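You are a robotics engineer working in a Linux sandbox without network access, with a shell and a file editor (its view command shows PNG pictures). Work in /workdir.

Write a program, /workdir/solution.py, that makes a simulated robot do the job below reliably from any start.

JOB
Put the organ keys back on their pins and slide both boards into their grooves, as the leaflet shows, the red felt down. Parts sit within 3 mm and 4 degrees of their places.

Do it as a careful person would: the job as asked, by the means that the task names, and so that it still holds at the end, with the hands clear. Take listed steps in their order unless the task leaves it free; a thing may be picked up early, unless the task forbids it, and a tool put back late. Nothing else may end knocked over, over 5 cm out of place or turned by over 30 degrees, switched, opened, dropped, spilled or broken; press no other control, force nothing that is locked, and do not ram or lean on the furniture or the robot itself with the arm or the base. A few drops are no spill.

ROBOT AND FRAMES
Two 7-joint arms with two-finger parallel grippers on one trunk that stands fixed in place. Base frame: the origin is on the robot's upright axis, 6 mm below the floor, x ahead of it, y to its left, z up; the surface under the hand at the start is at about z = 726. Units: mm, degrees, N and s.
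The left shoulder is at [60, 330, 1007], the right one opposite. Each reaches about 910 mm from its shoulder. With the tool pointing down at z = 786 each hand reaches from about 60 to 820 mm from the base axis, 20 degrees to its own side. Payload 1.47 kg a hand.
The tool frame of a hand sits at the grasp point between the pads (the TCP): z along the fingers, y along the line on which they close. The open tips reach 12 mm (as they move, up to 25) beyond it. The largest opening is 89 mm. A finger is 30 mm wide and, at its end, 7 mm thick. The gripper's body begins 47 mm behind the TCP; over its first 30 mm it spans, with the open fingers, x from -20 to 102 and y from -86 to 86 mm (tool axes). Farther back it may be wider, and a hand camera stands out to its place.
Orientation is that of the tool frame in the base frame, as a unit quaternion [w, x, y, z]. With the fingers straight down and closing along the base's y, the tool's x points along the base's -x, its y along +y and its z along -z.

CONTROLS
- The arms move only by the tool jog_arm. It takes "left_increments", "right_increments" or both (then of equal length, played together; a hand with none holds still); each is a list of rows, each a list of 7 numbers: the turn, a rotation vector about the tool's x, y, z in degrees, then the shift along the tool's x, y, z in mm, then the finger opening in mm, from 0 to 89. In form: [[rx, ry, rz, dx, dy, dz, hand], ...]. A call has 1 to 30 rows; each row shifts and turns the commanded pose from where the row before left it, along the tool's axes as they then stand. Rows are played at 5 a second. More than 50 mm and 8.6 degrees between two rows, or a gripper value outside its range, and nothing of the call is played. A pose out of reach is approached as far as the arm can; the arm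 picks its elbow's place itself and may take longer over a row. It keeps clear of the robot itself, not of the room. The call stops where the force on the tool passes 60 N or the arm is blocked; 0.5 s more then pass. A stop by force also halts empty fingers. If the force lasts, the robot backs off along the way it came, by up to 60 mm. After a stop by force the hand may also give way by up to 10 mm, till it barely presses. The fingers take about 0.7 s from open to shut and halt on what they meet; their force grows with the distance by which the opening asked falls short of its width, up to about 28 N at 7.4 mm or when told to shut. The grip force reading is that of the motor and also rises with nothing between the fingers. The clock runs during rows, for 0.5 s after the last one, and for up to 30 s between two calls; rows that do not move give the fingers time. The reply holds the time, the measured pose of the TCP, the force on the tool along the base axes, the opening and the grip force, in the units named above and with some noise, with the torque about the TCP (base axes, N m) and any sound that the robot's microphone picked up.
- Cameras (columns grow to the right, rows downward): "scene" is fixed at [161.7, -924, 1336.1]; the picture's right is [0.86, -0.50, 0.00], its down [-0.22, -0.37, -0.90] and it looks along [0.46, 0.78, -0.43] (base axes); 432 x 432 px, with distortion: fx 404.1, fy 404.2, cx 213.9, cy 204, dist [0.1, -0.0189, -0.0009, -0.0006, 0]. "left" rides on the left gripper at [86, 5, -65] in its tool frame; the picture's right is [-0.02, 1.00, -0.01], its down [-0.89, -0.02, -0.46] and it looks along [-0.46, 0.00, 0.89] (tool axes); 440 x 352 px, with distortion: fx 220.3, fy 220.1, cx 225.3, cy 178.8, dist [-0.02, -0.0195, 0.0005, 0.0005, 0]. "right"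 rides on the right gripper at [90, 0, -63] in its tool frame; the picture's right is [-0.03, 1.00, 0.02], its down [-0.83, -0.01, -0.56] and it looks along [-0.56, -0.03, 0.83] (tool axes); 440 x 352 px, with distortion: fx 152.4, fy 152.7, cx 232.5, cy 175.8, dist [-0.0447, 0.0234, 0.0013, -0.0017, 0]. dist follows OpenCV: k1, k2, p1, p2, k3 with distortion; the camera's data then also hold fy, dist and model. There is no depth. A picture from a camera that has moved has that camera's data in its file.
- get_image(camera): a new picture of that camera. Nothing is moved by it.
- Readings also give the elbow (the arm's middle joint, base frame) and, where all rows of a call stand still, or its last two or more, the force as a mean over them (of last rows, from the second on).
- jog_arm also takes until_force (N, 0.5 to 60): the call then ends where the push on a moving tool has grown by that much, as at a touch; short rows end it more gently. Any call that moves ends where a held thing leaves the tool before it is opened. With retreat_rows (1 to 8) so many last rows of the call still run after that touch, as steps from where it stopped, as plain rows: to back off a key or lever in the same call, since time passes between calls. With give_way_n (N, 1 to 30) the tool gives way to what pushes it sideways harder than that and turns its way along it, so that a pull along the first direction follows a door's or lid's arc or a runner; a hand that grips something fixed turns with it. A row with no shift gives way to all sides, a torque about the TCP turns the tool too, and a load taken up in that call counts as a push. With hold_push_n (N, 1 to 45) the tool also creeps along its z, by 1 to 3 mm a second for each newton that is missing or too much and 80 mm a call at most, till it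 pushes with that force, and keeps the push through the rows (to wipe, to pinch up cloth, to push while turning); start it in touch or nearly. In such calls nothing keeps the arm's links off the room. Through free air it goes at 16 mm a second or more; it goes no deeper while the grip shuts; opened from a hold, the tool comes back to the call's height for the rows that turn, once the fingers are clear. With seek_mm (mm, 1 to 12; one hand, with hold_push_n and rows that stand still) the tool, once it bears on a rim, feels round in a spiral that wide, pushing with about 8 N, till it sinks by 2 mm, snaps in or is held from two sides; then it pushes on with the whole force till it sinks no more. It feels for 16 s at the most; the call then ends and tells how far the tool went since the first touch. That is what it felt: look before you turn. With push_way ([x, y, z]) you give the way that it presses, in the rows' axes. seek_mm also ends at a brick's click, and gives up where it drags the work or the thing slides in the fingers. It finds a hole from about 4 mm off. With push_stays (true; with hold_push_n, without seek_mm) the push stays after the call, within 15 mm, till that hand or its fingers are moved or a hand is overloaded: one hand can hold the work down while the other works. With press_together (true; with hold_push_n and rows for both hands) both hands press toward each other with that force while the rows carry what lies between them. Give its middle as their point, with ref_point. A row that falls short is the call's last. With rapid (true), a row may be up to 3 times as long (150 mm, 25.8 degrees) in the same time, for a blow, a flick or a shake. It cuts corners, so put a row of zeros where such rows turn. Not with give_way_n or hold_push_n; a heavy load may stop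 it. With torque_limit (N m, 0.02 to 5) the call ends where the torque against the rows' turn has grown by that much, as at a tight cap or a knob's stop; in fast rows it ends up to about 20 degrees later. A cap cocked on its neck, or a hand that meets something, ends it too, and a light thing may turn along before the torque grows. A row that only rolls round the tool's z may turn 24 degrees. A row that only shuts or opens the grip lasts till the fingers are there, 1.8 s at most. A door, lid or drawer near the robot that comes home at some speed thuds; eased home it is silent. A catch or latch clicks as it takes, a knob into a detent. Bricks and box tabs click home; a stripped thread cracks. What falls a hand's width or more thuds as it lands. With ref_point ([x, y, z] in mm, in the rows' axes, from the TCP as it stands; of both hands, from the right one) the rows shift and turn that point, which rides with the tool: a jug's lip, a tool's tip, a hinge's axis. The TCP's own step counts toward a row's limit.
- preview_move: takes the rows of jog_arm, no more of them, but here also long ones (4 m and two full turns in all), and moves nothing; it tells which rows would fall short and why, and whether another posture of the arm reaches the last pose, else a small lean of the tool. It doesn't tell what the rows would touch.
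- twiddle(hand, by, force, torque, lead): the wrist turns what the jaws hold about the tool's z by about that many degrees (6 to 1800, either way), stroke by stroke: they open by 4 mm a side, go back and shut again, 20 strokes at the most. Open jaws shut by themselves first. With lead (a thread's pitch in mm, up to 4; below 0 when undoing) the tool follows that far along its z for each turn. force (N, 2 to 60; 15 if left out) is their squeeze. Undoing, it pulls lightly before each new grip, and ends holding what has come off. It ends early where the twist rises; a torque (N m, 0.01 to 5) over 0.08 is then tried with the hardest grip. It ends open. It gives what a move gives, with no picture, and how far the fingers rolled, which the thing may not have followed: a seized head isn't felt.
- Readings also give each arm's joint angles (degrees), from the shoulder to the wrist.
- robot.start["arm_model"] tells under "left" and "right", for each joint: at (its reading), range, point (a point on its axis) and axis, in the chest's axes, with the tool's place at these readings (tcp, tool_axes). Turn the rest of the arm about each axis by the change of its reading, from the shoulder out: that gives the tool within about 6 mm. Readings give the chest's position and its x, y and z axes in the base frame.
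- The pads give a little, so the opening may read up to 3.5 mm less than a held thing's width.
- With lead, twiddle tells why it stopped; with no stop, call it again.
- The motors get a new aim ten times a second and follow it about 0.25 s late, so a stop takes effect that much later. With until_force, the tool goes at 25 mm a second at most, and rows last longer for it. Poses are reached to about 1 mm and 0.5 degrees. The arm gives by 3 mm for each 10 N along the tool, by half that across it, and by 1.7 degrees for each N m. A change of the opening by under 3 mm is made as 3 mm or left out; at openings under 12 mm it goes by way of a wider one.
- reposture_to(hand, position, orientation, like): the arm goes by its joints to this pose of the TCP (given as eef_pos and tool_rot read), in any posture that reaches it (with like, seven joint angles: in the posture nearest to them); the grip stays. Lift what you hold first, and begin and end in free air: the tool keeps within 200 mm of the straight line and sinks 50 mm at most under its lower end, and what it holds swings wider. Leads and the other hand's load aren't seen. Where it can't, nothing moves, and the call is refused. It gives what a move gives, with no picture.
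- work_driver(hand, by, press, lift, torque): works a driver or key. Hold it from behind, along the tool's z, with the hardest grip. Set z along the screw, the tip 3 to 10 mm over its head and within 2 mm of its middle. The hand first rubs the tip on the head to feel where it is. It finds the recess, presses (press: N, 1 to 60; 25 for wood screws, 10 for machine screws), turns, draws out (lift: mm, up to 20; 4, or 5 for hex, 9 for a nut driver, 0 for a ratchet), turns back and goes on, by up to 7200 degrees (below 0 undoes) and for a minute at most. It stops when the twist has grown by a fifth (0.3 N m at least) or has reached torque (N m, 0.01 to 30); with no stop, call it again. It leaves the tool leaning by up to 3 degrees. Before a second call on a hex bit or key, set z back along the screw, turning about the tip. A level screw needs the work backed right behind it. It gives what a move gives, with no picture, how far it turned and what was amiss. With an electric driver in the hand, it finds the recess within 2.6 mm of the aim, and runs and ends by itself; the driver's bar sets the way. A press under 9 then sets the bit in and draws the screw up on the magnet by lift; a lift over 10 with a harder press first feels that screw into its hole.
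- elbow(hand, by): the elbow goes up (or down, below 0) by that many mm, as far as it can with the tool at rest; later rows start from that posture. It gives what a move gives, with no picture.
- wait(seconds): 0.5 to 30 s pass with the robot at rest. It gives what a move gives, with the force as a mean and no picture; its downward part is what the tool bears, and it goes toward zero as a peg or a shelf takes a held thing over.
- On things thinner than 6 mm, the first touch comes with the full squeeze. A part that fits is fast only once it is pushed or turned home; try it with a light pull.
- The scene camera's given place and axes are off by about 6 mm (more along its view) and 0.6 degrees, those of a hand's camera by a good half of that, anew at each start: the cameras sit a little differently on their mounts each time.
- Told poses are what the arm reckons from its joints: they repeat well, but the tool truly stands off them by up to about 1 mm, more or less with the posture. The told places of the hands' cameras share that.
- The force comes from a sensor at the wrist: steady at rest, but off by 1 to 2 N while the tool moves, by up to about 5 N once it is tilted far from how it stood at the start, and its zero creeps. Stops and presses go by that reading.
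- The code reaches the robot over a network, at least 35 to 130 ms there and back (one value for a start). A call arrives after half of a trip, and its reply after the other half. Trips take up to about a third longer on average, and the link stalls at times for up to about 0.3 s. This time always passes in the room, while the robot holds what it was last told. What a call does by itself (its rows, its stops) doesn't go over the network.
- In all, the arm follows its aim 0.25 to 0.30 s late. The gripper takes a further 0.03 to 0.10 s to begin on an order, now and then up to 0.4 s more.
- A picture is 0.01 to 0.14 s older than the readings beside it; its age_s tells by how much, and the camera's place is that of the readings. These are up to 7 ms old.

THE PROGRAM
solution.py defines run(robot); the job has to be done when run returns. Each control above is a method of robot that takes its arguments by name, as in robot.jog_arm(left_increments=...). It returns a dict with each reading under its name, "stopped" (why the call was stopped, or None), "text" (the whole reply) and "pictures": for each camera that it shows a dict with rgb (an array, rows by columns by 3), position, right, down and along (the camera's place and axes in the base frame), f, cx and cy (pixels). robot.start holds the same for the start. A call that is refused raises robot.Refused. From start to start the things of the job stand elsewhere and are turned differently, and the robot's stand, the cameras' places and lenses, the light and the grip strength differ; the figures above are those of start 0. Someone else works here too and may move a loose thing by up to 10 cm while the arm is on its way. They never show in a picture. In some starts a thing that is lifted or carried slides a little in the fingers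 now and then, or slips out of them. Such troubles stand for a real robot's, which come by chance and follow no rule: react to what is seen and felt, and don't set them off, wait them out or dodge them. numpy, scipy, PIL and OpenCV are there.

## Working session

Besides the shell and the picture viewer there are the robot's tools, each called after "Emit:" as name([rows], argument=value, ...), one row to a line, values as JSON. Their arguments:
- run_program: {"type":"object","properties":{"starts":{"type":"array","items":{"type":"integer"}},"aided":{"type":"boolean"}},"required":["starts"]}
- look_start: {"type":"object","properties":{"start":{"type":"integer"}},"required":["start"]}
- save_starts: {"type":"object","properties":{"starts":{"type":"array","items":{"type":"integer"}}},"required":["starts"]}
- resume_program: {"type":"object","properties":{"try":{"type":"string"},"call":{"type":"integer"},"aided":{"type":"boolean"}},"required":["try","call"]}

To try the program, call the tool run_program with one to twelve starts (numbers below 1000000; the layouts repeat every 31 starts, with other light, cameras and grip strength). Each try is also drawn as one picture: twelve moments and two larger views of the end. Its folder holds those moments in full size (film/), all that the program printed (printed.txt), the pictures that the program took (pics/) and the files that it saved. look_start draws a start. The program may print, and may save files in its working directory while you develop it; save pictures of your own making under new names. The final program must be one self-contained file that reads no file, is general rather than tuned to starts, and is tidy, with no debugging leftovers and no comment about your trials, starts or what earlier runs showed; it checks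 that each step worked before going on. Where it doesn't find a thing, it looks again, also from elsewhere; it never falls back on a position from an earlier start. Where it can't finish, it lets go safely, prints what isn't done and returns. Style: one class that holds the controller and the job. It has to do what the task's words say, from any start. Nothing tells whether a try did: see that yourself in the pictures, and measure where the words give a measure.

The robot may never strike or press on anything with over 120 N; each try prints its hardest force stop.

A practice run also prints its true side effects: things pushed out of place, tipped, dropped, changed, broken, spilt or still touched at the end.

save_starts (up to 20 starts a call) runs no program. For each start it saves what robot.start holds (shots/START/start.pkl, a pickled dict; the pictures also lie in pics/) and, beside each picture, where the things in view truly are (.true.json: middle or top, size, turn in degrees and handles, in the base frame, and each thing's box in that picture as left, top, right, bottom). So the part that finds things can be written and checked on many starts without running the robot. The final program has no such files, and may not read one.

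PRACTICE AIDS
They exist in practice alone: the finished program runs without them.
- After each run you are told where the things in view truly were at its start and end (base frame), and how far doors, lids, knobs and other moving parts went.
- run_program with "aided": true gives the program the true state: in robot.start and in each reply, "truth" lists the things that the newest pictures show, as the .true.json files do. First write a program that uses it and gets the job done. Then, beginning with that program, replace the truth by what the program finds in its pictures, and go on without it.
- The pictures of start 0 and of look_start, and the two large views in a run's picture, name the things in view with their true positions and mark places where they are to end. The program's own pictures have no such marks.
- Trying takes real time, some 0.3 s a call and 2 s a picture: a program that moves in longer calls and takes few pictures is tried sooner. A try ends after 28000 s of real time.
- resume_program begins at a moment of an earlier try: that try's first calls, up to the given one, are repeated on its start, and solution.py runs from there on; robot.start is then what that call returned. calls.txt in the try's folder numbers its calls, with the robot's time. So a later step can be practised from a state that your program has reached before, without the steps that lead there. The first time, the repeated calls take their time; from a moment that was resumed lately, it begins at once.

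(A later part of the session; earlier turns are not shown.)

```bash
cd /workdir && cat src/d_job.py
```

```text
class OrganFitter:
    """Moves one arm at a time and does the job. A step that fails raises RuntimeError.

    A part that can't go straight to its seat is first put on the bench, a free spot of the table.
    A loose part's state is "untouched", "benched", or "strayed" if it had to be searched for.
    """

    def __init__(self, robot):
        self.robot, self.reading = robot, robot.start
        self.failures = RuntimeError, robot.Refused
        self.hand = "left"
        self.aim = {hand: self.tool(hand) for hand in SIDE}
        self.opening = dict.fromkeys(SIDE, 89.0)
        self.mount = {hand: inv(self.tool(hand)) @ told_camera(robot.start["pictures"][hand]) for hand in SIDE}
        self.trim = {hand: np.eye(4) for hand in SIDE}
        self.table, self.scale = 720.0, 1.0
        self.frame, self.loose, self.fitted = None, [], []
        self.part, self.held, self.grip = None, None, None
        self.failed_grasps = []

    # ------------------------------------------------------------ moving

    def tool(self, hand=None):
        hand = hand or self.hand
        pose = shift(*self.reading[f"{hand}_eef_pos"])
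        pose[:3, :3] = Rotation.from_quat(np.roll(self.reading[f"{hand}_tool_rot"], -1)).as_matrix()
        return pose

    def width(self):
        return self.reading[f"{self.hand}_grip_width"]

    def jog(self, *way, step=40, touch=None):
        """Sends the hand through the poses. Tells why it did not get to the last one, if so."""
        rows, now = [], self.aim[self.hand]
        for goal in way:
            change = six_of(goal) - six_of(now)
            for pose in between(now, goal, int(np.ceil(max(1, norm(change[:3]) / step, np.abs(change[3:]).sum() / 8.4))))[1:]:
                row, now = inv(now) @ pose, pose
                rows.append([*Rotation.from_matrix(row[:3, :3]).as_rotvec(degrees=True), *row[:3, 3]])
        rows += [[0] * 6] * (touch is None)
        rows = [[*map(float, row), self.opening[self.hand]] for row in rows]
        guard = {"until_force": touch} if touch else {}
        for first in range(0, len(rows), 30):
            self.reading = self.robot.jog_arm(**{f"{self.hand}_increments": rows[first:first + 30]}, **guard)
            if self.reading["stopped"]:
                break
        error = six_of(self.tool()) - six_of(now)
        reason = self.reading["stopped"] or "the arm fell short of its aim" * bool(np.abs(error).max() > 10)
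        log('  mv', self.hand[0], six_of(now), 'err', error, 'w', self.width(), 'F', self.reading[f"{self.hand}_ft_force"], self.reading[f"{self.hand}_moment"], 'q', np.int32(self.reading[f"{self.hand}_joint angles"]), reason or None)  #dbg
        # The commanded pose can't be read; it is taken to lie between the reckoned and the measured one.
        self.aim[self.hand] = tool_of(six_of(now) + (1 if reason else 0.55) * error)
        if self.held:
            self.held.pose = self.tool() @ self.grip
            if self.width() < 5:
                self.held.state, self.held = "strayed", None
                raise RuntimeError("the part slipped out of the fingers")
        return self.jog(*way, step=step, touch=touch) if "left the tool" in reason else reason

    def move(self, *way, opening=None, step=40, touch=None):
        """Moves through the poses. With `touch` (N) it stops at that force and tells if it did."""
        if opening is not None:
            self.opening[self.hand] = float(min(opening, 89))
        reason = self.jog(*way, step=step, touch=touch)
        if reason and not touch:
            raise RuntimeError(reason)
        return bool(self.reading["stopped"])

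    def cross(self, way, step, limit):
        """Makes a long move. If a joint winds up beyond the limit, the arm comes anew from a better posture."""
        reason = self.jog(*way, step=step)
        if self.reading["stopped"]:
            raise RuntimeError(reason)
        if reason or np.abs(self.reading[f"{self.hand}_joint angles"][:5:2]).max() > limit:
            log('WOUND UP')  #dbg
            self.withdraw()
            self.unwind()
            self.move(*arc(self.hand, self.aim[self.hand], self.raised(way[-1], 220)), way[-1], step=step)

    def raised(self, tool, height=135):
        """The pose above this one at which the hand and its load pass over everything."""
        level = max([self.table + height] + [apply(part.pose, part.points)[:, 2].max() + 50 for part in self.loose])
        return within_reach(self.hand, shift(z=max(level - tool[2, 3], 0)) @ tool)

    def travel(self, goal, opening=89):
        if self.tool()[2, 3] < self.table + 110:
            self.move(self.raised(self.aim[self.hand]))
        self.opening[self.hand] = 0.0 if self.held else float(opening)
        self.cross([*arc(self.hand, self.raised(self.aim[self.hand]), self.raised(goal)), goal], step=40, limit=120)

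    def carry(self, goal):
        """Takes the held part to the goal gently, and no higher than it must to clear the things between."""
        outline = np.r_[apply(self.grip, self.held.points[::3]), finger_points(self.width())]
        for height in range(26, 120, 8):
            way = arc(self.hand, *(shift(z=max(self.table + height - apply(end, outline)[:, 2].min(), 0)) @ end
                                   for end in (self.aim[self.hand], goal)))
            if all(clearance(apply(pose, outline), self.scene()) > 11
                   for ends in zip(way, way[1:]) for pose in between(*ends, 8)):
                break
        self.cross([*way, goal], step=25, limit=168)

    def settle(self, goal, points, tolerance):
        """Goes to the goal again and again, until these points of the tool measure true in its x and y."""
        for _ in range(10):
            self.move(goal, step=8)
            if np.all(np.abs(apply(inv(goal) @ self.tool(), points) - points)[:, :2] < tolerance):
                break

    def lower(self, depth, touch, step):
        """Goes straight down and tells if something was touched on the way."""
        return self.move(shift(z=-depth) @ self.aim[self.hand], touch=touch, step=step)

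    def withdraw(self):
        """Takes the hand up and to its own side."""
        self.jog(self.raised(self.aim[self.hand], 200))
        self.move(shift(430, 430 * SIDE[self.hand], 1000) @ turn(pitch=5) @ DOWN)

    def use(self, hand):
        """Makes this the working hand, with the other one out of its way."""
        if hand != self.hand:
            self.withdraw()
            self.hand = hand

    def unwind(self):
        """Brings the arm into the posture that leaves its joints the most room to turn."""
        pose = shift(570, 360 * SIDE[self.hand], 990) @ DOWN
        self.reading = self.robot.reposture_to(
            hand=self.hand, position=pose[:3, 3].tolist(), like=[0, 20, 0, 100, 0, 60, 0],
            orientation=np.roll(Rotation.from_matrix(pose[:3, :3]).as_quat(), 1).tolist())
        log('unwound', self.reading[f"{self.hand}_joint angles"])  #dbg
        self.aim[self.hand] = self.tool()

    # ------------------------------------------------------------ looking

    def picture(self):
        picture = self.robot.get_image(camera=self.hand)["pictures"][self.hand]
        return make_view(picture, self.trim[self.hand], self.tool(), self.width())

    def look(self, x, y, height, heading=0.0, tilt=-5.0, opening=89):
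        """A picture from this height over a spot of the table."""
        camera = shift(x, y, self.table + height) @ turn(heading, 0, tilt) @ DOWN @ turn(90)
        self.travel(within_reach(self.hand, camera @ inv(self.mount[self.hand])), opening)
        return self.picture()

    def scene(self, without=None):
        return [body for body in (self.frame, *self.loose) if body is not without]

    def bench(self):
        """A free spot of the table: in front of the frame, or else farther aside."""
        x, y = self.frame.pose[:2, 3]
        spots = [shift(np.clip(x - 235, 340, 400), y, self.table)]
        spots += [shift(380, y - np.sign(y) * aside, self.table) for aside in (130, 260, -130)]
        patch = list(product(range(-45, 46, 6), range(-126, 127, 6), [10]))
        return max(spots, key=lambda spot: clearance(apply(spot, patch), self.scene()) > 0)

    def calibrate(self):
        """Finds the frame, the parts' scale, the table's height and how this hand's camera truly sits."""
        side = SIDE[self.hand]
        for x, y in (580, 80), (660, -40), (600, 250), (540, 0), (640, 120):
            frame = self.frame = make_body("frame", 1, np.eye(4))
            views = [self.look(x, side * y, 380, tilt=0)]
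            score, frame.pose, scale = spot_frame(views[0], frame, self.table, (0.93, 1, 1.07), (660, 0), 800, range(-45, 46, 3))
            log('frame score', score)  #dbg
            if score < 0.45:
                continue
            self.travel(self.bench() @ shift(z=110) @ DOWN, opening=14)
            if self.lower(65, touch=5, step=5) or not self.lower(45, touch=2.5, step=1.5):
                continue
            self.table = self.tool()[2, 3] - tip_length(14)
            rough = shift(z=self.table - frame.pose[2, 3]) @ frame.pose
            for ahead, aside, height, heading, tilt in ((-110, 0, 230, 0, -10), (-30, -40, 270, 60, -15),
                                                        (20, 0, 190, 0, -5), (0, 50, 260, -85, -5)):
                spot = apply(rough, (ahead, side * aside, 0))
                views.append(self.look(*spot[:2], height, angles(rough)[0] + side * heading, tilt))

            def adjust(values):
                frame.pose = start @ shift(*values[:2]) @ turn(values[2]) @ np.diag([scale + values[3]] * 3 + [1])
                self.trim[self.hand][:] = step_of(values[4:])

            trials = []
            for start in lookalikes(rough):
                adjust(np.zeros(10))
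                support = fit(frame, views, [], adjust, (9, 9, 3, 0.05, 3, 3, 4, 0.5, 0.5, 0.5), (12, 9, 6, 4, 3, 2, 2))
                trials.append((support, frame.pose, self.trim[self.hand].copy()))
            _, frame.pose, self.trim[self.hand][:] = best_of(trials)
            log('trials', np.array([t[0] for t in trials]))  #dbg
            log('calibrated', np.array([support_in(view, frame, []) for view in views]), self.table, frame.pose[:3, 3], norm(frame.pose[:3, 0]), self.trim[self.hand][:3, 3], angles(self.trim[self.hand]))  #dbg
            if min(support_in(view, frame, []) for view in views) > 0.25:
                scale = norm(frame.pose[:3, 0])
                self.frame = make_body("frame", scale, frame.pose @ np.diag([1 / scale] * 3 + [1]))
                return self.table, scale
            self.trim[self.hand][:] = np.eye(4)
        raise RuntimeError("the key frame was not found")

    def follow_frame(self, view, others):
        """Measures the frame anew in this picture, and tells if it still stands there."""
        before = self.frame.pose
        support = fit_pose(self.frame, [view], others, (0.7, 0.7, 0.01, 0.3, 0.01, 0.01))
        log('frame fit', support, (inv(before) @ self.frame.pose)[:2, 3], angles(inv(before) @ self.frame.pose)[0])  #dbg
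        return support > 0.25 and norm(self.frame.pose[:3, 3] - before[:3, 3]) < 3

    def find_frame(self):
        """Looks for the frame around its last place."""
        last, others = self.frame.pose, [self.held] * bool(self.held)
        (x, y), headings = last[:2, 3], angles(last)[0] + np.arange(-45, 46, 3)
        loosely = (5, 5, 0.01, 2, 0.01, 0.01), (9, 6, 4, 3, 2)
        for ahead, aside in (-50, 0), (-20, 90), (-90, -70):
            views = [self.look(x + ahead, y + aside * SIDE[self.hand], 360, tilt=0)]
            spotted = spot_frame(views[0], self.frame, self.table, [1], (x, y), 640, headings)[1]
            fit_best(self.frame, [last, *lookalikes(spotted)], views, others, *loosely)
            spot = apply(self.frame.pose, (-30, 50 * SIDE[self.hand], 0))
            if norm(spot - last[:3, 3]) < 250:
                views.append(self.look(*spot[:2], 250, angles(self.frame.pose)[0]))
                fit_best(self.frame, [last, *lookalikes(self.frame.pose)], views, others, *loosely)
                log('find frame', self.frame.pose[:2, 3], angles(self.frame.pose)[0])  #dbg
                if self.follow_frame(views[1], others):
                    return
            self.frame.pose = last
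        raise RuntimeError("the key frame was not found again")

    def missing(self):
        return [name for name in LEAFLET_ORDER if name not in self.fitted]

    def parts_for(self, name):
        return [part for part in self.loose if shape_of(part.name) == shape_of(name)]

    def survey(self, offset=0):
        """Looks over both trays and the table between them, and lists the loose parts anew."""
        x, y = np.clip(self.frame.pose[0, 3], 670, 720) + offset, self.frame.pose[1, 3]
        groups = []
        for hand in self.hand, OTHER[self.hand]:
            self.use(hand)
            groups.append([self.look(x + ahead, y + SIDE[hand] * (aside + offset), height) for ahead, aside, height
                           in ((-250, 70, 250), (-70, 210, 270), (80, 210, 250), (80, 400, 250), (-70, 400, 270))])
        views = sum(groups, [])
        self.loose = []
        floor, k = self.table + TRAY_FLOOR, self.scale
        spots = []
        for _, pose in sorted((match for view in views for match in spot_holes(view, floor + 16 * k, k)), key=lambda m: -m[0]):
            if all(norm(pose[:3, 3] - other[:3, 3]) > 8 for other in spots):
                spots.append(pose)
        self.identify([name for name in self.missing() if name not in BOARDS], views,
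                      [[pose @ turn(way) @ shift(-np.mean(PIN_X) * k, 0, -16 * k) for way in (0, 180)] for pose in spots])
        self.identify([name for name in self.missing() if name in BOARDS], views,
                      [[pose @ shift(along, 0, -11) for along in (-12, -6, 0, 6, 12)]
                       for group in groups for pose in spot_bars(group, floor + 11, 205 * k, self.scene())])

    def identify(self, names, views, sightings):
        """Shares the names out among the sightings, each a list of poses, by how well their shapes fit."""
        table = []
        for poses in sightings:
            best = {}
            for shape, name in {shape_of(name): name for name in names}.items():
                for pose in poses:
                    part = make_body(name, self.scale, pose)
                    support = fit_pose(part, best_views(views, part, 3), self.scene(), (3, 2, 2, 2, 0.1, 0.1), (4, 2, 2))
                    support *= has_room(part, self.table, self.scene())
                    best[shape] = max(best.get(shape, (-1,)), (support, part.pose), key=lambda entry: entry[0])
            table.append([best[shape_of(name)] for name in names])
        supports = np.reshape([entry[0] for row in table for entry in row], (len(table), len(names)))
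        for row, column in zip(*linear_sum_assignment(supports, maximize=True)):
            log('found', names[column], supports[row, column], table[row][column][1][:3, 3], angles(table[row][column][1]))  #dbg
< truncated lines 264-349 >
...art was seen within reach")
        log('plan', name, best.hand, best.part.state, best.part.tipped, '->', best.target, 'cost', least, 'room', best.note[0], np.array(best.note[1]), best.opening)  #dbg
        return best

    # ------------------------------------------------------------ handling

    def pick(self, plan):
        """Checks from close by that the part is still there, and lifts it."""
        part = self.part = plan.part
        self.use(plan.hand)
        views = []
        if part.name in BOARDS:
            across = (angles(part.pose)[0] + 30 * SIDE[self.hand]) % 180 - 90 - 30 * SIDE[self.hand]
            views.append(self.look(*apply(shift(*part.pose[:3, 3]) @ turn(across), (-10, 0, 0))[:2], 210, across, -10))
        self.failed_grasps.append((part.pose @ plan.hold)[:3, 3])
        self.travel(part.pose @ plan.hold @ shift(z=-45), opening=40)
        views.append(self.picture())
        before = part.pose  #dbg
        support = fit_pose(part, views, self.scene(without=part), (3, 3, 0.3, 2, 0.2, 0.1), (8, 5, 3, 2))
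        log('pick fit', support, (inv(before) @ part.pose)[:3, 3], angles(inv(before) @ part.pose)); shot(self, views[-1], 'pick')  #dbg
        if support < 0.24:
            raise RuntimeError("the part is no longer where it was")
        self.close_on(plan, shortfall=2.5 if plan.target == "seat" else 7)
        self.failed_grasps.pop()
        self.loose = [other for other in self.loose if other is not part]
        self.move(within_reach(self.hand, shift(z=20) @ self.aim[self.hand]), step=10)

    def close_on(self, plan, shortfall):
        """Brings the fingers round the part, at most this far short of the plan, and shuts them on it."""
        part = plan.part
        self.move(part.pose @ plan.hold @ shift(z=-32), opening=plan.opening, step=8)
        self.settle(part.pose @ plan.hold @ shift(z=-32), [(0, 0, 50)], (1.2, 0.6))
        if self.move(self.aim[self.hand] @ shift(z=32), touch=3, step=2.5):
            if (inv(self.tool()) @ part.pose @ plan.hold)[2, 3] > shortfall:
                raise RuntimeError("the fingers met something beside the part")
            self.move(shift(z=1) @ self.tool())
        self.move(opening=0)
        if self.width() < 5 or self.width() > plan.width + 9:
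            raise RuntimeError("the fingers did not close on the part")
        # The pads centre the part and turn it parallel to themselves.
        seen = inv(self.tool() @ DOWN) @ part.pose
        x, _, z = apply(seen, plan.core)
        self.grip = DOWN @ shift(x, 0, z) @ turn(plan.way, 0, np.degrees(np.arcsin(seen[2, 0]))) @ shift(*-plan.core)
        if part.name in BOARDS and not part.tipped:
            self.grip = self.grip @ turn(plan.way)
        self.part = self.held = part
        log('grip', self.width(), plan.width, six_of(inv(self.grip)))  #dbg

    def release(self):
        """Opens the fingers a little and draws them off the part."""
        self.held = None
        self.move(opening=self.width() + 5)
        self.move(within_reach(self.hand, shift(z=35) @ self.aim[self.hand]), step=12)

    def hand_over(self):
        """Passes the held part to the other hand, which takes it a quarter turn farther round."""
        part, side, way = self.held, SIDE[self.hand], 180 * (self.grip[0, 0] < 0)
        between = shift(430, 0, self.table + 110) @ turn(roll=-45 * side)
        self.carry(between @ turn(way) @ shift(*-middle_of(part)) @ inv(self.grip))
        roll = 90 * side + way
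        righted = make_body(part.name, self.scale, part.pose @ turn(roll=roll), (part.tipped - roll) % 360)
        righted.state = "strayed"
        plan = grasp(righted, max(far_places(part.name), key=lambda x: abs(x - inv(self.grip)[0, 3])), 11, way)
        plan.opening += 12
        self.hand, self.held = OTHER[self.hand], None
        try:
            self.travel(righted.pose @ plan.hold @ shift(z=-70), opening=plan.opening)
            self.held = part; shot(self, self.picture(), 'pass'); self.held = None  #dbg
            self.close_on(plan, shortfall=4)
            self.hand, part = OTHER[self.hand], righted
        finally:
            self.held = None
            self.move(opening=self.width() + 14)
            self.move(self.aim[self.hand] @ shift(z=-70), step=15)
            self.use(OTHER[self.hand])
            self.held = part

    def set_down(self):
        """Puts the held part crosswise on the bench, where either hand can take it either way round."""
        part, heading = self.held, -75 * SIDE[self.hand] * np.sign(self.grip[0, 0])
        goal = self.bench() @ turn(heading) @ shift(-middle_of(part)[0], 0, -part.low[2])
        sure = part.state == "untouched"
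        self.carry(shift(z=14 if sure else 26) @ goal @ inv(self.grip))
        self.lower(18 if sure else 36, touch=2.8, step=1.5)
        part.state = "benched"
        self.release()
        log('set down', part.pose[2, 3] - goal[2, 3])  #dbg
        part.pose[2, 3] = goal[2, 3]
        if sure:
            self.loose.append(part)
        else:
            self.search(part)

    def measure_grip(self, view):
        """Measures how the part sits in the fingers, in which it may have slid."""
        part, pads, trials = self.held, self.tool() @ DOWN @ shift(z=-20), []
        for along, pitch in product(range(-16, 17, 4), range(-12, 10, 3)):
            part.pose = pads @ shift(along) @ turn(pitch=pitch) @ inv(pads) @ self.tool() @ self.grip
            support = fit_pose(part, [view], [], (1.2, 0.5, 0.5, 0.5, 0.3, 0.45), (6, 4, 2, 2))
            trials.append((support - 0.13 * bool(along or pitch), part.pose))
        support, part.pose = best_of(trials)
        before = self.tool() @ self.grip  #dbg
        log('held fit', support, trials[36][0], (inv(before) @ part.pose)[:3, 3], angles(inv(before) @ part.pose))  #dbg
        self.grip = inv(self.tool()) @ part.pose

    def take_aim(self, name, place):
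        """Holds the part at this place over its seat. A key and the frame are measured in one picture,
        so that the camera's errors cancel."""
        for _ in range(3):
            goal = self.seat(name) @ place @ inv(self.grip)
            if norm(goal[:2, 3] - self.tool()[:2, 3]) > 20:
                self.carry(goal)
            else:
                self.move(goal, step=10)
            view = self.picture()
            if name not in BOARDS:
                self.measure_grip(view)
            there = self.follow_frame(view, [self.held])
            shot(self, view, 'aim')  #dbg
            if there:
                return
            self.find_frame()
        raise RuntimeError("the key frame could not be measured")

    def follow_down(self, name, place):
        """Lowers the held part from this place toward its seat, as far as the fingers can follow."""
        fingers = apply(self.seat(name) @ place @ inv(self.grip), finger_points(self.width() + 5))
        depths = np.arange(apply(place, self.held.points)[:, 2].min() - 0.5, 0, -0.5)
        self.lower(next((depth for depth in depths if clearance(fingers - (0, 0, depth), [self.frame]) > 0.5), 0),
                   touch=6 if name in BOARDS else 3, step=1.2)
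        left = inv(self.seat(name)) @ self.held.pose  #dbg
        log('insert', name, 'at', left[:3, 3], angles(left))  #dbg

    def thread(self, name):
        """Puts the held key on its pins, tail first, or the held board in its grooves."""
        points, entry = self.entry(name)
        # The play of the holes is used to keep the white keys' heads clear of the black keys.
        slope = shift() if name in BOARDS else shift(-0.4 if name in WHITE_KEYS else 0.4) @ turn(pitch=-1.5)
        offsets = np.array([(0, 0), (0, 0), (0, 1), (0, -1), (-1.5, 0), (1.5, 0)]) * (1.6 if name in BOARDS else 1)
        self.take_aim(name, shift(z=self.frame.high[2] + 13 - seat_of(name, self.scale)[2, 3]) @ slope)
        for offset in offsets:
            self.take_aim(name, shift(z=entry + 11) @ slope)
            place = shift(*offset, entry + 5) @ slope
            self.settle(self.seat(name) @ place @ inv(self.grip), apply(self.grip, points), (0.6, 0.4))
            self.follow_down(name, place)
            if self.threaded(self.held, name):
                return
        raise RuntimeError("the part would not go in")

    def centre(self):
        """Feels for both ends of the held board's play in its grooves, and brings it to the middle."""
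        start, along, stops = shift(z=1.5) @ self.aim[self.hand], self.held.pose[:3, 0], []
        self.move(start)
        for distance in 8, -8:
            self.move(shift(*distance * along) @ start, touch=2.5, step=0.7)
            stops.append((self.tool() - start)[:3, 3] @ along)
        log('play', np.array(stops))  #dbg
        self.move(shift(*np.mean(stops) * along) @ start if np.ptp(stops) > 5 else start, step=1)

    def check_seating(self, part, name):
        """Looks from aside whether the part stands in line over its seat, however far it has sunk."""
        side = SIDE[self.hand]
        for _ in range(2):
            seat, heading = self.seat(name), angles(self.frame.pose)[0]
            if name in BOARDS:
                view = self.look(*apply(seat, (0, -70 * side, 0))[:2], 230, heading, 0)
            else:
                aside = side if abs(PIN_Y[name]) < 45 else -np.sign(PIN_Y[name])
                view = self.look(*apply(seat, (30, 75 * aside, 0))[:2], 220, heading, -10, opening=0)
            support = fit_best(part, self.over_seat(name), [view], [self.frame], (0.5, 0.2, 1.5, 0.1, 0.5, 1), (3, 2))
            top, colours = top_of(part)
            support += 0.5 * colour_score([view], apply(part.pose, top), colours)
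            rise = apply(inv(seat) @ part.pose, [(part.low[0], 0, 0), (part.high[0], 0, 0)])[:, 2]  #dbg
            log('seating', name, support, rise); self.held = part; shot(self, view, 'after'); self.held = None  #dbg
            if self.follow_frame(view, [part]) and support > 0.47:
                return
            self.find_frame()
        raise RuntimeError("the part is not over its seat")

    def press(self, name):
        """Pushes a part home with the end of the shut fingers, and feels by their height that it is."""
        k, side = self.scale, SIDE[self.hand]
        if name in BOARDS:
            x, floor, _, height = BOARDS[name]
            spot = shift(x * k + 3 * np.sign(x), 0, (floor + height) * k)
        else:
            spot = shift(86 * k, np.clip(PIN_Y[name] * k, 18 - 95 * k, 95 * k - 18), (FELT_TOP + 16) * k)
        for lean in range(0, 39, 2):
            goal = (self.frame.pose @ spot @ shift(z=0.5 + 5 * np.sin(np.radians(lean)))
                    @ turn(-90 * side, lean * side) @ DOWN @ shift(z=-24))
            if spare_reach(self.hand, shift(z=32) @ goal) > 10:
                break
        self.travel(within_reach(self.hand, shift(z=60) @ goal), opening=0)
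        self.settle(shift(z=32) @ goal, [(0, 0, 24)], 1)
        for force in 8, 16, 28, 42, 54:
            self.lower(self.tool()[2, 3] - goal[2, 3] + 5 + 0.9 * force, touch=force, step=2.5)
            log('pressed', name, lean, force, self.tool()[2, 3] - goal[2, 3], self.reading[f"{self.hand}_ft_force"])  #dbg
            if abs(self.tool()[2, 3] - goal[2, 3]) < 2:
                return
        raise RuntimeError("the part does not go home")

    # ------------------------------------------------------------ the job

    def advance(self, name):
        """Takes a part one step toward this seat."""
        parts = self.parts_for(name)
        self.part = next((part for part in parts if self.threaded(part, name)), None)
        if not self.part:
            plan = self.plan([part for part in parts if part.state != "untouched"] or parts, name)
            self.pick(plan)
            if plan.target == "other hand":
                self.hand_over()
            if plan.target != "seat":
                return self.set_down()
            self.part.state = "strayed"
            self.thread(name)
            if name in BOARDS:
                self.centre()
            self.release()
        self.check_seating(self.part, name)
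        self.press(name)
        self.loose = [part for part in self.loose if part is not self.part]
        join(self.frame, self.part, seat_of(name, self.scale))
        self.fitted.append(name)

    def recover(self, setbacks):
        """Gets the hand clear after a failed step, and sees anew how things lie."""
        if self.held:
            self.held.state = "strayed"
            self.move(self.raised(self.aim[self.hand]), step=10)
            return self.set_down()
        self.release()
        self.withdraw()
        self.unwind()
        self.find_frame()
        name, lost = self.missing()[0], self.part
        if lost and (lost.state != "untouched" or setbacks % 2):
            self.loose = [part for part in self.loose if part is not lost]
            return self.search(lost)
        self.survey(offset=(25, -40, 60)[setbacks % 3])
        if not self.parts_for(name):
            self.search(make_body(name, self.scale, self.frame.pose))

    def install(self, name):
        """Brings a part to this seat, in spite of setbacks."""
        setbacks, trouble, self.failed_grasps = 0, None, []
        for _ in range(20):
            try:
                if trouble:
                    self.recover(setbacks - 1)
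                trouble = None
                self.advance(name)
            except self.failures as error:
                log('TROUBLE', name, error)  #dbg
                setbacks, trouble = setbacks + 1, error
            if name in self.fitted:
                return
            if setbacks > 7:
                break
        raise RuntimeError(trouble or "the part could not be taken the right way")

    def prepare(self):
        """Measures the frame with each hand's camera, and finds the parts."""
        for self.hand in SIDE:
            self.unwind()
        results = []
        for hand in SIDE:
            self.use(hand)
            results.append(self.calibrate())
        self.table, self.scale = np.mean(results, 0)
        self.frame = make_body("frame", self.scale, shift(z=self.table - self.frame.pose[2, 3]) @ self.frame.pose)
        self.survey()

    def let_go(self):
        """Puts down what is held and takes the hand away."""
        with suppress(*self.failures):
            if self.held:
                self.set_down()
        with suppress(*self.failures):
            self.withdraw()

    def run(self):
        try:
            self.prepare()
            for name in self.missing():
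                self.install(name)
            print("All keys and both boards are in place.")
        except self.failures as error:
            print(f"Not done: {', '.join(self.missing())} ({error}).")
        self.let_go()


def run(robot):
    OrganFitter(robot).run()
```

```bash
cd /workdir && sed -n 258,352p src/d_job.py
```

```text
                    support *= has_room(part, self.table, self.scene())
                    best[shape] = max(best.get(shape, (-1,)), (support, part.pose), key=lambda entry: entry[0])
            table.append([best[shape_of(name)] for name in names])
        supports = np.reshape([entry[0] for row in table for entry in row], (len(table), len(names)))
        for row, column in zip(*linear_sum_assignment(supports, maximize=True)):
            log('found', names[column], supports[row, column], table[row][column][1][:3, 3], angles(table[row][column][1]))  #dbg
            if supports[row, column] > 0.3:
                self.loose.append(make_body(names[column], self.scale, table[row][column][1]))

    def likeliest(self, name, views):
        """The best guess at such a part in these pictures, after its score."""
        guesses, seat = spot_part(name, self.scale, views, self.table, self.scene()), self.missing()[0]
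        if shape_of(seat) == shape_of(name):
            guesses += [make_body(name, self.scale, pose) for pose in self.over_seat(seat)]
        score, best = verify(guesses, views, self.table, self.scene())
        if best and name in WHITE_KEYS:
            rivals = [make_body(rival, self.scale, best.pose, best.tipped) for rival in self.missing() if rival in WHITE_KEYS]
            score, best = verify(rivals, views, self.table, self.scene())
        if best: log('guess', best.name, score, best.tipped, apply(best.pose, middle_of(best)), angles(best.pose))  #dbg
        return score, best

    def search(self, lost):
        """Finds a part that may lie anyhow: looks all round its last place, and then farther off."""
        last = apply(lost.pose, middle_of(lost))
        spots = [self.frame.pose[:2, 3] + offset for offset in product((-180, 20), (0, 145, -145, 340, -340))]
        results = []
        for x, y in sorted([last[:2], *spots], key=lambda spot: norm(spot - last[:2])):
            if y * SIDE[self.hand] < -100:
                self.use(OTHER[self.hand])
            views = [self.look(max(x + ahead, 290), y + aside, 230, heading) for ahead, aside, heading
                     in ((50, 80, -45), (-80, 80, -25), (-30, 0, 0), (-80, -80, 25), (50, -80, 45))]
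            results.append(self.likeliest(lost.name, views))
            searched(self, lost, results[-1][1])  #dbg
            if results[-1][0] > 0.39:
                break
        score, found = best_of(results)
        if score < 0.2:
            raise RuntimeError("the part was not found")
        stayed = lost.state == "benched" and norm(apply(found.pose, middle_of(found)) - last) < 40
        self.part, found.state = found, "benched" if stayed else "strayed"
        self.loose.append(found)

    # ------------------------------------------------------------ planning

    def seat(self, name, hand=None):
        """Where a part belongs. Boards are alike end for end, so they face the way that suits the hand."""
        return self.frame.pose @ seat_of(name, self.scale) @ turn(180 * (name in BOARDS and (hand or self.hand) == "left"))

    def over_seat(self, name):
        """Poses that a part may have on its way down the pins or the grooves."""
        return [self.seat(name) @ shift(z=height) @ turn(pitch=pitch)
                for height, pitch in [(0, 0), *product((4, 10, 16, 22), (-3, 0, 3))]]

    def entry(self, name):
        """The part's two points that go in first, and how high over the seat they do."""
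        if name in BOARDS:
            return self.scale * np.array([(102.5, 0, 0), (-102.5, 0, 0)]), self.scale * (BOARDS[name][2] - BOARDS[name][1])
        return self.scale * np.array([(x, 0, 0) for x in PIN_X]), self.scale * (PIN_TOP - FELT_TOP)

    def threaded(self, part, name):
        """Whether the part is on both pins or in both grooves of this seat."""
        points, entry = self.entry(name)
        now = apply(inv(self.seat(name)) @ part.pose, points)
        return not part.tipped and np.abs(np.abs(now) - np.abs(points))[:, :2].max() < 4 and now[:, 2].max() < entry - 3

    def plan(self, parts, name):
        """The cheapest way to take one of these parts on toward this seat."""
        x, y = self.frame.pose[:2, 3]
        seats = {hand: self.seat(name, hand) @ shift(z=40) for hand in SIDE}
        best, least = None, np.inf
        for own_cost, target, manner in sorted((way for part in parts for way in manners(part)), key=lambda way: way[0]):
            if own_cost >= least:
                break
            plan = grasp(*manner)
            tool = plan.part.pose @ plan.hold
            for hand in SIDE:
                cost = own_cost + strain(hand, tool) + 2 * (hand != self.hand)
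                cost += 8 * sum(norm(tool[:3, 3] - failed) < 20 for failed in self.failed_grasps)
                if target == "seat":
                    cost += strain(hand, seats[hand] @ turn(plan.way) @ plan.hold)
                if cost >= least or target == "other hand" and (plan.part.tipped - 90 * SIDE[hand] + plan.way) % 360 == 180:
                    continue
                points = apply(tool, finger_points(plan.opening))
                room = min(clearance(points, self.scene(without=plan.part)), clearance(points, [plan.part]) + 1,
                           2 * (points[:, 2].min() - plan.floor))
                by_leaflet = points[(np.abs(points[:, 1] - y) < 250) & (points[:, 2] > self.table + 45), 0] - x - 170
                cost += 3 * max(3 - room, 0) + by_leaflet.max(initial=0) / 8
                if cost < least:
                    best, least, plan.hand, plan.target = plan, cost, hand, target
                    plan.note = room, manner[1:]  #dbg
        if not best:
            raise RuntimeError("no such part was seen within reach")
        log('plan', name, best.hand, best.part.state, best.part.tipped, '->', best.target, 'cost', least, 'room', best.note[0], np.array(best.note[1]), best.opening)  #dbg
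        return best
```

```bash
cd /workdir && cat src/c_parts.py
```

```text
def spot_holes(view, height, scale):
    """Poses of keys that would explain pairs of dark holes in a bright, even strip."""
    colours, free, points = plan_view(view, camera_of(view)[:2, 3], height, 560, 1)
    grey = colours.mean(2)
    smooth = cv2.GaussianBlur(grey, (0, 0), 1.7)
    xx, yy, xy = (cv2.Sobel(smooth, -1, *order, scale=0.25) for order in ((2, 0), (0, 2), (1, 1)))
    dip = ((xx + yy) / 2 - np.hypot((xx - yy) / 2, xy)) / (cv2.dilate(smooth, np.ones((9, 9))) + 60) * (free > 0.9)
    rows, columns = np.nonzero((dip > 0.003) & (dip == cv2.dilate(dip, np.ones((7, 7)))))
    spots = np.c_[columns, rows]
    spacing = (PIN_X[1] - PIN_X[0]) * scale
    found = []
    for i, j in np.argwhere(np.triu(np.abs(norm(spots[:, None] - spots, axis=2) - spacing) < 4)):
        way = spots[j] - spots[i]
        strip = sample(grey, spots[i] + np.linspace(0.13, 0.87, 15)[:, None] * way)
        beyond = sample(grey, spots[i] + np.array([[-0.12], [1.12]]) * way)
        depth = min(strip.min(), beyond.min()) - max(grey[rows[i], columns[i]], grey[rows[j], columns[j]])
        score = (depth - 0.5 * np.ptp(strip)) / (strip.mean() + 60)
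        if score > 0.15:
            middle = (points[rows[i], columns[i]] + points[rows[j], columns[j]]) / 2
            found.append((score, shift(*middle) @ turn(np.degrees(np.arctan2(way[1], way[0])))))
    return sorted(found, key=lambda match: -match[0])


def spot_bars(views, height, length, known):
    """Poses of the strips of this length that stand out most, apart from the known things."""
    middle = np.mean([camera_of(view)[:3, 3] for view in views], 0)
    total, count = 0, 0
    for view in views:
        colours, free, points = plan_view(view, middle, height, 700, 2.5)
        eye, logs = camera_of(view)[:3, 3], np.log(colours + 10)
        unexplained = first_hit(eye, points.reshape(-1, 3), known)[1].reshape(free.shape) > 2
        weight = cv2.erode(free * unexplained, np.ones((3, 3))) * ((eye[2] - height) / norm(points - eye, axis=2)) ** 4
        total = total + weight[..., None] * np.dstack([logs[..., 0] - logs[..., 1], logs.mean(2)])
        count = count + weight
    shown = np.minimum(count / 0.1, 1)
    layers = np.dstack([total * (shown / (count + 1e-6))[..., None], shown])
    piece, found = round(length / 15), []
    for heading in np.arange(0, 180, 2):
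        strip = cv2.blur(turned(layers, heading), (piece, 3))
        colour = strip[..., :2] / (strip[..., 2:] + 1e-6)
        contrast = 0
        for k in 6, -6:
            excess, sure = colour - np.roll(colour, k, 0), np.minimum(2 * np.roll(strip[..., 2], k, 0), 1)
            standing = np.clip(np.maximum(excess[..., 0], 0.12 * np.abs(excess[..., 1])), 0, 0.3)
            contrast = contrast + np.log(0.02 + strip[..., 2] * (sure * standing + (1 - sure) * 0.04))
        scores = sum(np.roll(contrast, round(k * piece), 1) for k in np.arange(-2.5, 3))
        places = turned(points, heading)
        for _ in range(2):
            _, score, _, (column, row) = cv2.minMaxLoc(scores)
            found.append((score, shift(*places[row, column]) @ turn(heading)))
            scores[max(row - 4, 0):row + 5] = -np.inf
    best = []
    for _, pose in sorted(found, key=lambda match: -match[0]):
        if all(np.any(np.abs((inv(other) @ pose)[:2, 3]) > (70, 12)) for other in best):
            best.append(pose)
    return best[:4]


def best_views(views, body, count):
    """The views that show most of the body, from near."""
    points = apply(body.pose, body.points)
    return sorted(views, key=lambda view: -sample(view.free, project(view, points)).mean() ** 2
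                  / norm(camera_of(view)[:3, 3] - body.pose[:3, 3]))[:count]


def edge_field(view):
    """The picture's edges, weak or strong, as unit vectors of twice their direction."""
    rgb = cv2.GaussianBlur(np.sqrt(view.rgb + 10), (0, 0), 0.9)
    field = -np.sum((cv2.Sobel(rgb, -1, 1, 0) + 1j * cv2.Sobel(rgb, -1, 0, 1)) ** 2, 2)
    field *= view.free / (cv2.dilate(np.abs(field), np.ones((3, 3))) + 6)
    return np.float32(np.dstack([field.real, field.imag]))


def best_three(scores):
    """The mean over the three best views, since the others may be blocked."""
    return np.sort(scores, 0)[-3:].mean(0)


def edge_score(views, fields, points, directions):
    """How well each set of points lies on picture edges that run its way."""
    scores = []
    for view, field in zip(views, fields):
        pixels = project(view, points)
        way = (project(view, points + directions) - pixels) @ (1, 1j)
        scores.append(np.mean((sample(field, pixels) @ (1, -1j) * way ** 2).real / (np.abs(way) ** 2 + 1e-6), -1))
    return best_three(scores)


def likeness(colours, expected):
    """From 1 for equal colours to 0; their brightness may differ more than their hue."""
    ratio = np.log((colours + 30) / (expected + 30))
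    return np.exp(-(ratio.mean(-1) / 0.42) ** 4 - (ratio.std(-1) / 0.2) ** 2)


def colour_score(views, points, colours):
    """How well each set of points shows these colours."""
    return best_three([np.mean(likeness(sample(view.rgb, pixels), colours) * sample(view.free, pixels), -1)
                       for view in views for pixels in [project(view, points)]])


def top_of(body):
    """Points along the middle of the body's upper faces, in its own axes, and their colours."""
    points = np.array([(x, (left + right) / 2, 0) for (front, rear), (right, left), _ in body.boxes
                       for x in np.arange(front + 4, rear - 3, 7) if left - right > 4])
    colours, share = first_hit(apply(body.pose, (0, 0, 1e5)), apply(body.pose, points), [body])
    points[:, 2] = 1e5 * (1 - share)
    return points, colours


def spot_lines(views, fields, palette, table, known):
    """Straight edges of these colours, above the table and of no known thing, as poses with x along them."""
    heights = np.array([(table + first, table + second) for first, second in product(np.arange(0, 115, 3), repeat=2)])
    shares, found = np.linspace(0, 1, 10)[:, None], []
    for view, channel in product(views, (0, 2)):
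        eye = camera_of(view)[:3, 3]
        colours, free, points = plan_view(view, eye, table + 20, 560, 1)
        segments = cv2.createLineSegmentDetector().detect(np.uint8(15.9 * np.sqrt(colours[..., channel])))[0]
        for start, end in [] if segments is None else segments.reshape(-1, 2, 2):
            length = norm(end - start)
            if length < 35 or sample(free, start + shares * (end - start)).mean() < 0.6:
                continue
            sides = sample(colours, start + shares * (end - start) + [[[3]], [[-3]]] * (end - start)[::-1] * (1, -1) / length)
            match = likeness(sides[:, :, None], palette).max(2).mean(1).max()
            if match < 0.2:
                continue
            rays = points[0, 0] + np.c_[[start, end], (0, 0)] - eye
            levels = heights[np.ptp(heights, axis=1) < 0.5 * length]
            ends = eye + rays * ((levels - eye[2]) / rays[:, 2])[..., None]
            spans = ends[:, 1:] - ends[:, :1]
            lines = ends[:, :1] + shares * spans
            scores = edge_score(views, fields, lines, spans / length)
            line = lines[scores.argmax()]
            if line[:, 2].mean() > table + 8 and max(clearance(line[[i]], known) for i in (1, 4, 8)) > 2.5:
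                x, y, z = line[-1] - line[0]
                heading, pitch = np.degrees([np.arctan2(y, x), np.arctan2(z, np.hypot(x, y))])
                found.append((scores.max() * (match * length) ** 0.3, shift(*line.mean(0)) @ turn(heading, 0, pitch), line))
    best = []
    for _, pose, line in sorted(found, key=lambda match: -match[0]):
        if len(best) < 40 and all(np.abs(apply(inv(other), line)[:, 1:]).max() > 2.5 for other in best):
            best.append(pose)
    return best


def spot_part(name, scale, views, table, known):
    """Guesses at a part that may lie anyhow: each of its long upper edges is slid along each line seen."""
    fields = [edge_field(view) for view in views]
    bodies = [make_body(name, scale, np.eye(4), tipped) for tipped in tips_of(name)]
    lines, found = spot_lines(views, fields, bodies[0].colours, table, known), []
    for body in bodies:
        inward = 0.1 * np.sign(middle_of(body) - body.points) * (1, 1, 0)
        upper = first_hit(np.array([0, 0, 1e5]), body.points + inward, [body])[1] > 1 - 2e-5
        points, directions, (top, colours) = body.points[upper][::2], body.directions[upper][::2], top_of(body)
        edges = {(y, box[2, 1]) for box in body.boxes.round() if np.ptp(box[0]) > 40 for y in box[1]}
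        for line, way, edge in product(lines, (0, 180), edges):
            pose, offsets = line @ turn(way), np.array([(x, *edge) for x in np.arange(body.low[0] + 15, body.high[0] - 15, 3)])
            scores = (edge_score(views, fields, apply(pose, points - offsets[:, None]), directions @ pose[:3, :3].T)
                      * np.sqrt(colour_score(views, apply(pose, top - offsets[:, None]), colours)))
            found.append((scores.max(), pose @ shift(*-offsets[scores.argmax()]), body))
    guesses = []
    for _, pose, body in sorted(found, key=lambda match: -match[0]):
        body.pose = pose
        if len(guesses) < 30 and has_room(body, table, known, 6):
            guesses.append(make_body(name, scale, pose, body.tipped))
    return guesses


def verify(guesses, views, table, known):
    """Fits each guess to the pictures, and returns the best one after its score."""
    results = [(0, None)]
    for guess in guesses:
        support = fit_pose(guess, views, known, (3, 3, 3, 2, 10, 2), (5, 3, 2, 2)) * has_room(guess, table, known)
        top, colours = top_of(guess)
        results.append((support * np.sqrt(colour_score(views, apply(guess.pose, top), colours)), guess))
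    return best_of(results)


def has_room(body, table, known, slack=3.5):
    """Whether the body could lie where it is. It may have nudged a loose part aside, but is not that part."""
    middles = body.boxes.mean(2)
    cores = apply(body.pose, [np.c_[body.boxes[:, 0] @ (share, 1 - share), middles[:, 1:]] for share in np.linspace(0, 1, 15)])
    points = np.vstack([apply(body.pose, body.points), *cores])
    return (min(points[:, 2].min() - table, clearance(points, known[:1])) > -slack
            and np.mean([clearance(core, known[1:]) < -2 for core in cores]) < 0.6)


# ---------------------------------------------------------------- the arms

def six_of(tool):
    """A tool pose as x, y, z, heading, roll, pitch; all angles zero is straight down, camera ahead."""
    return np.r_[tool[:3, 3], angles(tool @ DOWN)]


def tool_of(six):
    return step_of(six) @ DOWN


def between(start, goal, steps):
    return [tool_of(six) for six in np.linspace(six_of(start), six_of(goal), steps + 1)]


def from_shoulder(hand, point):
    return point - (60, 330 * SIDE[hand], 1007)


def spare_reach(hand, tool):
    wrist = from_shoulder(hand, apply(tool, (0, 0, -247)))
    along = wrist @ tool[:3, 2]
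    return 648 - np.hypot(along, norm(wrist - along * tool[:3, 2]) - 76)


def within_reach(hand, tool):
    """The pose, shifted toward the shoulder or away from it if the arm could not stretch or fold so far."""
    for _ in range(200):
        spare, away = spare_reach(hand, tool), from_shoulder(hand, tool[:3, 3])[:2]
        if 5 <= spare <= 430:
            break
        tool = shift(*np.sign(spare - 5) * 3 * away / norm(away)) @ tool
    return tool


def arc(hand, start, goal):
    """A way between two poses that stays within reach."""
    return [within_reach(hand, pose) for pose in between(start, goal, 4)]


def strain(hand, tool):
    """A cost for stretching the arm and twisting its wrist; infinite beyond their limits."""
    away, spare = from_shoulder(hand, tool[:3, 3]), spare_reach(hand, tool)
    twist = abs(np.degrees(np.arctan2(tool[1, 0], tool[0, 0]) - np.arctan2(away[1], away[0])))
    if not 8 < spare < 420 or twist > 145 or tool[2, 2] > -0.58:
        return np.inf
    return max(35 - spare, 0) / 8 + max(twist - 110, 0) / 15


def finger_points(opening):
    """Points on the outside of the fingers and the gripper's body, in the tool frame."""
    half, tip = opening / 2, tip_length(opening)
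    points = [(x, half + y, tip - z) for x in (-15, -5, 5, 15) for y, z in product((0, 3.7, 7.5), (0, 7, 15))]
    points += [(x, half + y, tip - z) for x in (-9, 0, 9) for y, z in ((10.5, 8), (13.5, 8), (13.5, 20), (19, 37))]
    points += [(x, 60, -36) for x in (-15, 15)]
    points += [(x, y, -47) for x in (-20, 40, 100) for y in (0, 40)]
    return np.r_[points, np.multiply(points, (1, -1, 1))]


def clearance(points, bodies):
    """Least distance from the points to the bodies; negative if one lies inside."""
    least = np.inf
    for body in bodies:
        local = apply(inv(body.pose), points)
        local = local[np.all((local > body.low - 20) & (local < body.high + 20), 1), None]
        outside = np.maximum(body.boxes[:, :, 0] - local, local - body.boxes[:, :, 1])
        least = outside.max(2).min(initial=least)
    return least


def shape_of(name):
    """Keys of one shape can take each other's places."""
    return name if name in BOARDS else WHITE_KEYS.get(name, "black")


def far_places(name):
    """Two places along a part, far enough apart for a hand at each."""
    return (-72, 72) if name in BOARDS else (-42, 102)


def grasp(part, x, depth, way=0, pitch=0, roll=0):
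    """How to hold the part at x along it, with the fingertips this deep under its top."""
    boxes = part.boxes[(part.boxes[:, 0, 0] <= x) & (x <= part.boxes[:, 0, 1])]
    top = boxes[:, 2].max()
    sides = boxes[boxes[:, 2, 1] > top - depth, 1]
    y, half = (sides.min() + sides.max()) / 2, np.ptp(sides) / 2
    cos, sin = np.cos(np.radians(roll)), abs(np.sin(np.radians(roll)))
    over, under = half * cos + 6 * sin, (half + (depth - 6) * sin) / cos
    hold = (shift(x, y, top - 6) @ turn(way, roll)
            @ shift(0, np.sign(roll) * (over - under) / 2, 6 - depth + 9 * abs(np.sin(np.radians(pitch))))
            @ turn(pitch=pitch) @ DOWN @ shift(z=-tip_length(2 * half)))
    underside = list(product((x - 15, x + 15), (y - half, y + half), [boxes[:, 2].min()]))
    return SimpleNamespace(part=part, hold=hold, way=way, opening=over + under + 5, width=2 * half,
                           core=np.array([x, y, top - 9]), floor=apply(part.pose, underside)[:, 2].min())


def manners(part):
    """The ways worth trying to take a part: (cost, where to, arguments of grasp)."""
    board, black = part.name in BOARDS, shape_of(part.name) == "black"
    ways = {"bench": product(np.arange(part.low[0] + 14, part.high[0] - 8, 15), (7, 9.5, 12), (0, 180),
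                             (-25, -12, 0, 12, 25), (0, -12, 12, -22, 22, -30, 30, -38, 38, -46, 46))}
    if part.state == "benched" and part.tipped:
        ways["other hand"] = product(far_places(part.name), (7, 9.5), (0, 180), [0], [0])
    if part.state != "strayed" and not part.tipped:
        depth = 12 if part.name == "stop board" else 7.5 + black * part.high[2] * 13 / 29
        places = [(x if way else -x, way) for x in (0, 20, 40, 60) for way in (0, 180)] if board else [(-9, 0)]
        ways["seat"] = [(x, depth, way, pitch, 0) for x, way in places for pitch in range(0, 36, 5)]
    for target in ways:
        detour = (target == "bench") * (110 if part.state == "benched" else 10)
        for x, depth, way, pitch, roll in ways[target]:
            cost = abs(x - (0 if board else 14 if black else -9)) / 15 + abs(pitch) / 8 + abs(roll) / 4
            cost += max(12 - depth, 0) * (0.2 + 2 * abs(np.sin(np.radians(roll))))
            yield cost + detour, target, (part, x, depth, way, pitch, roll)
```

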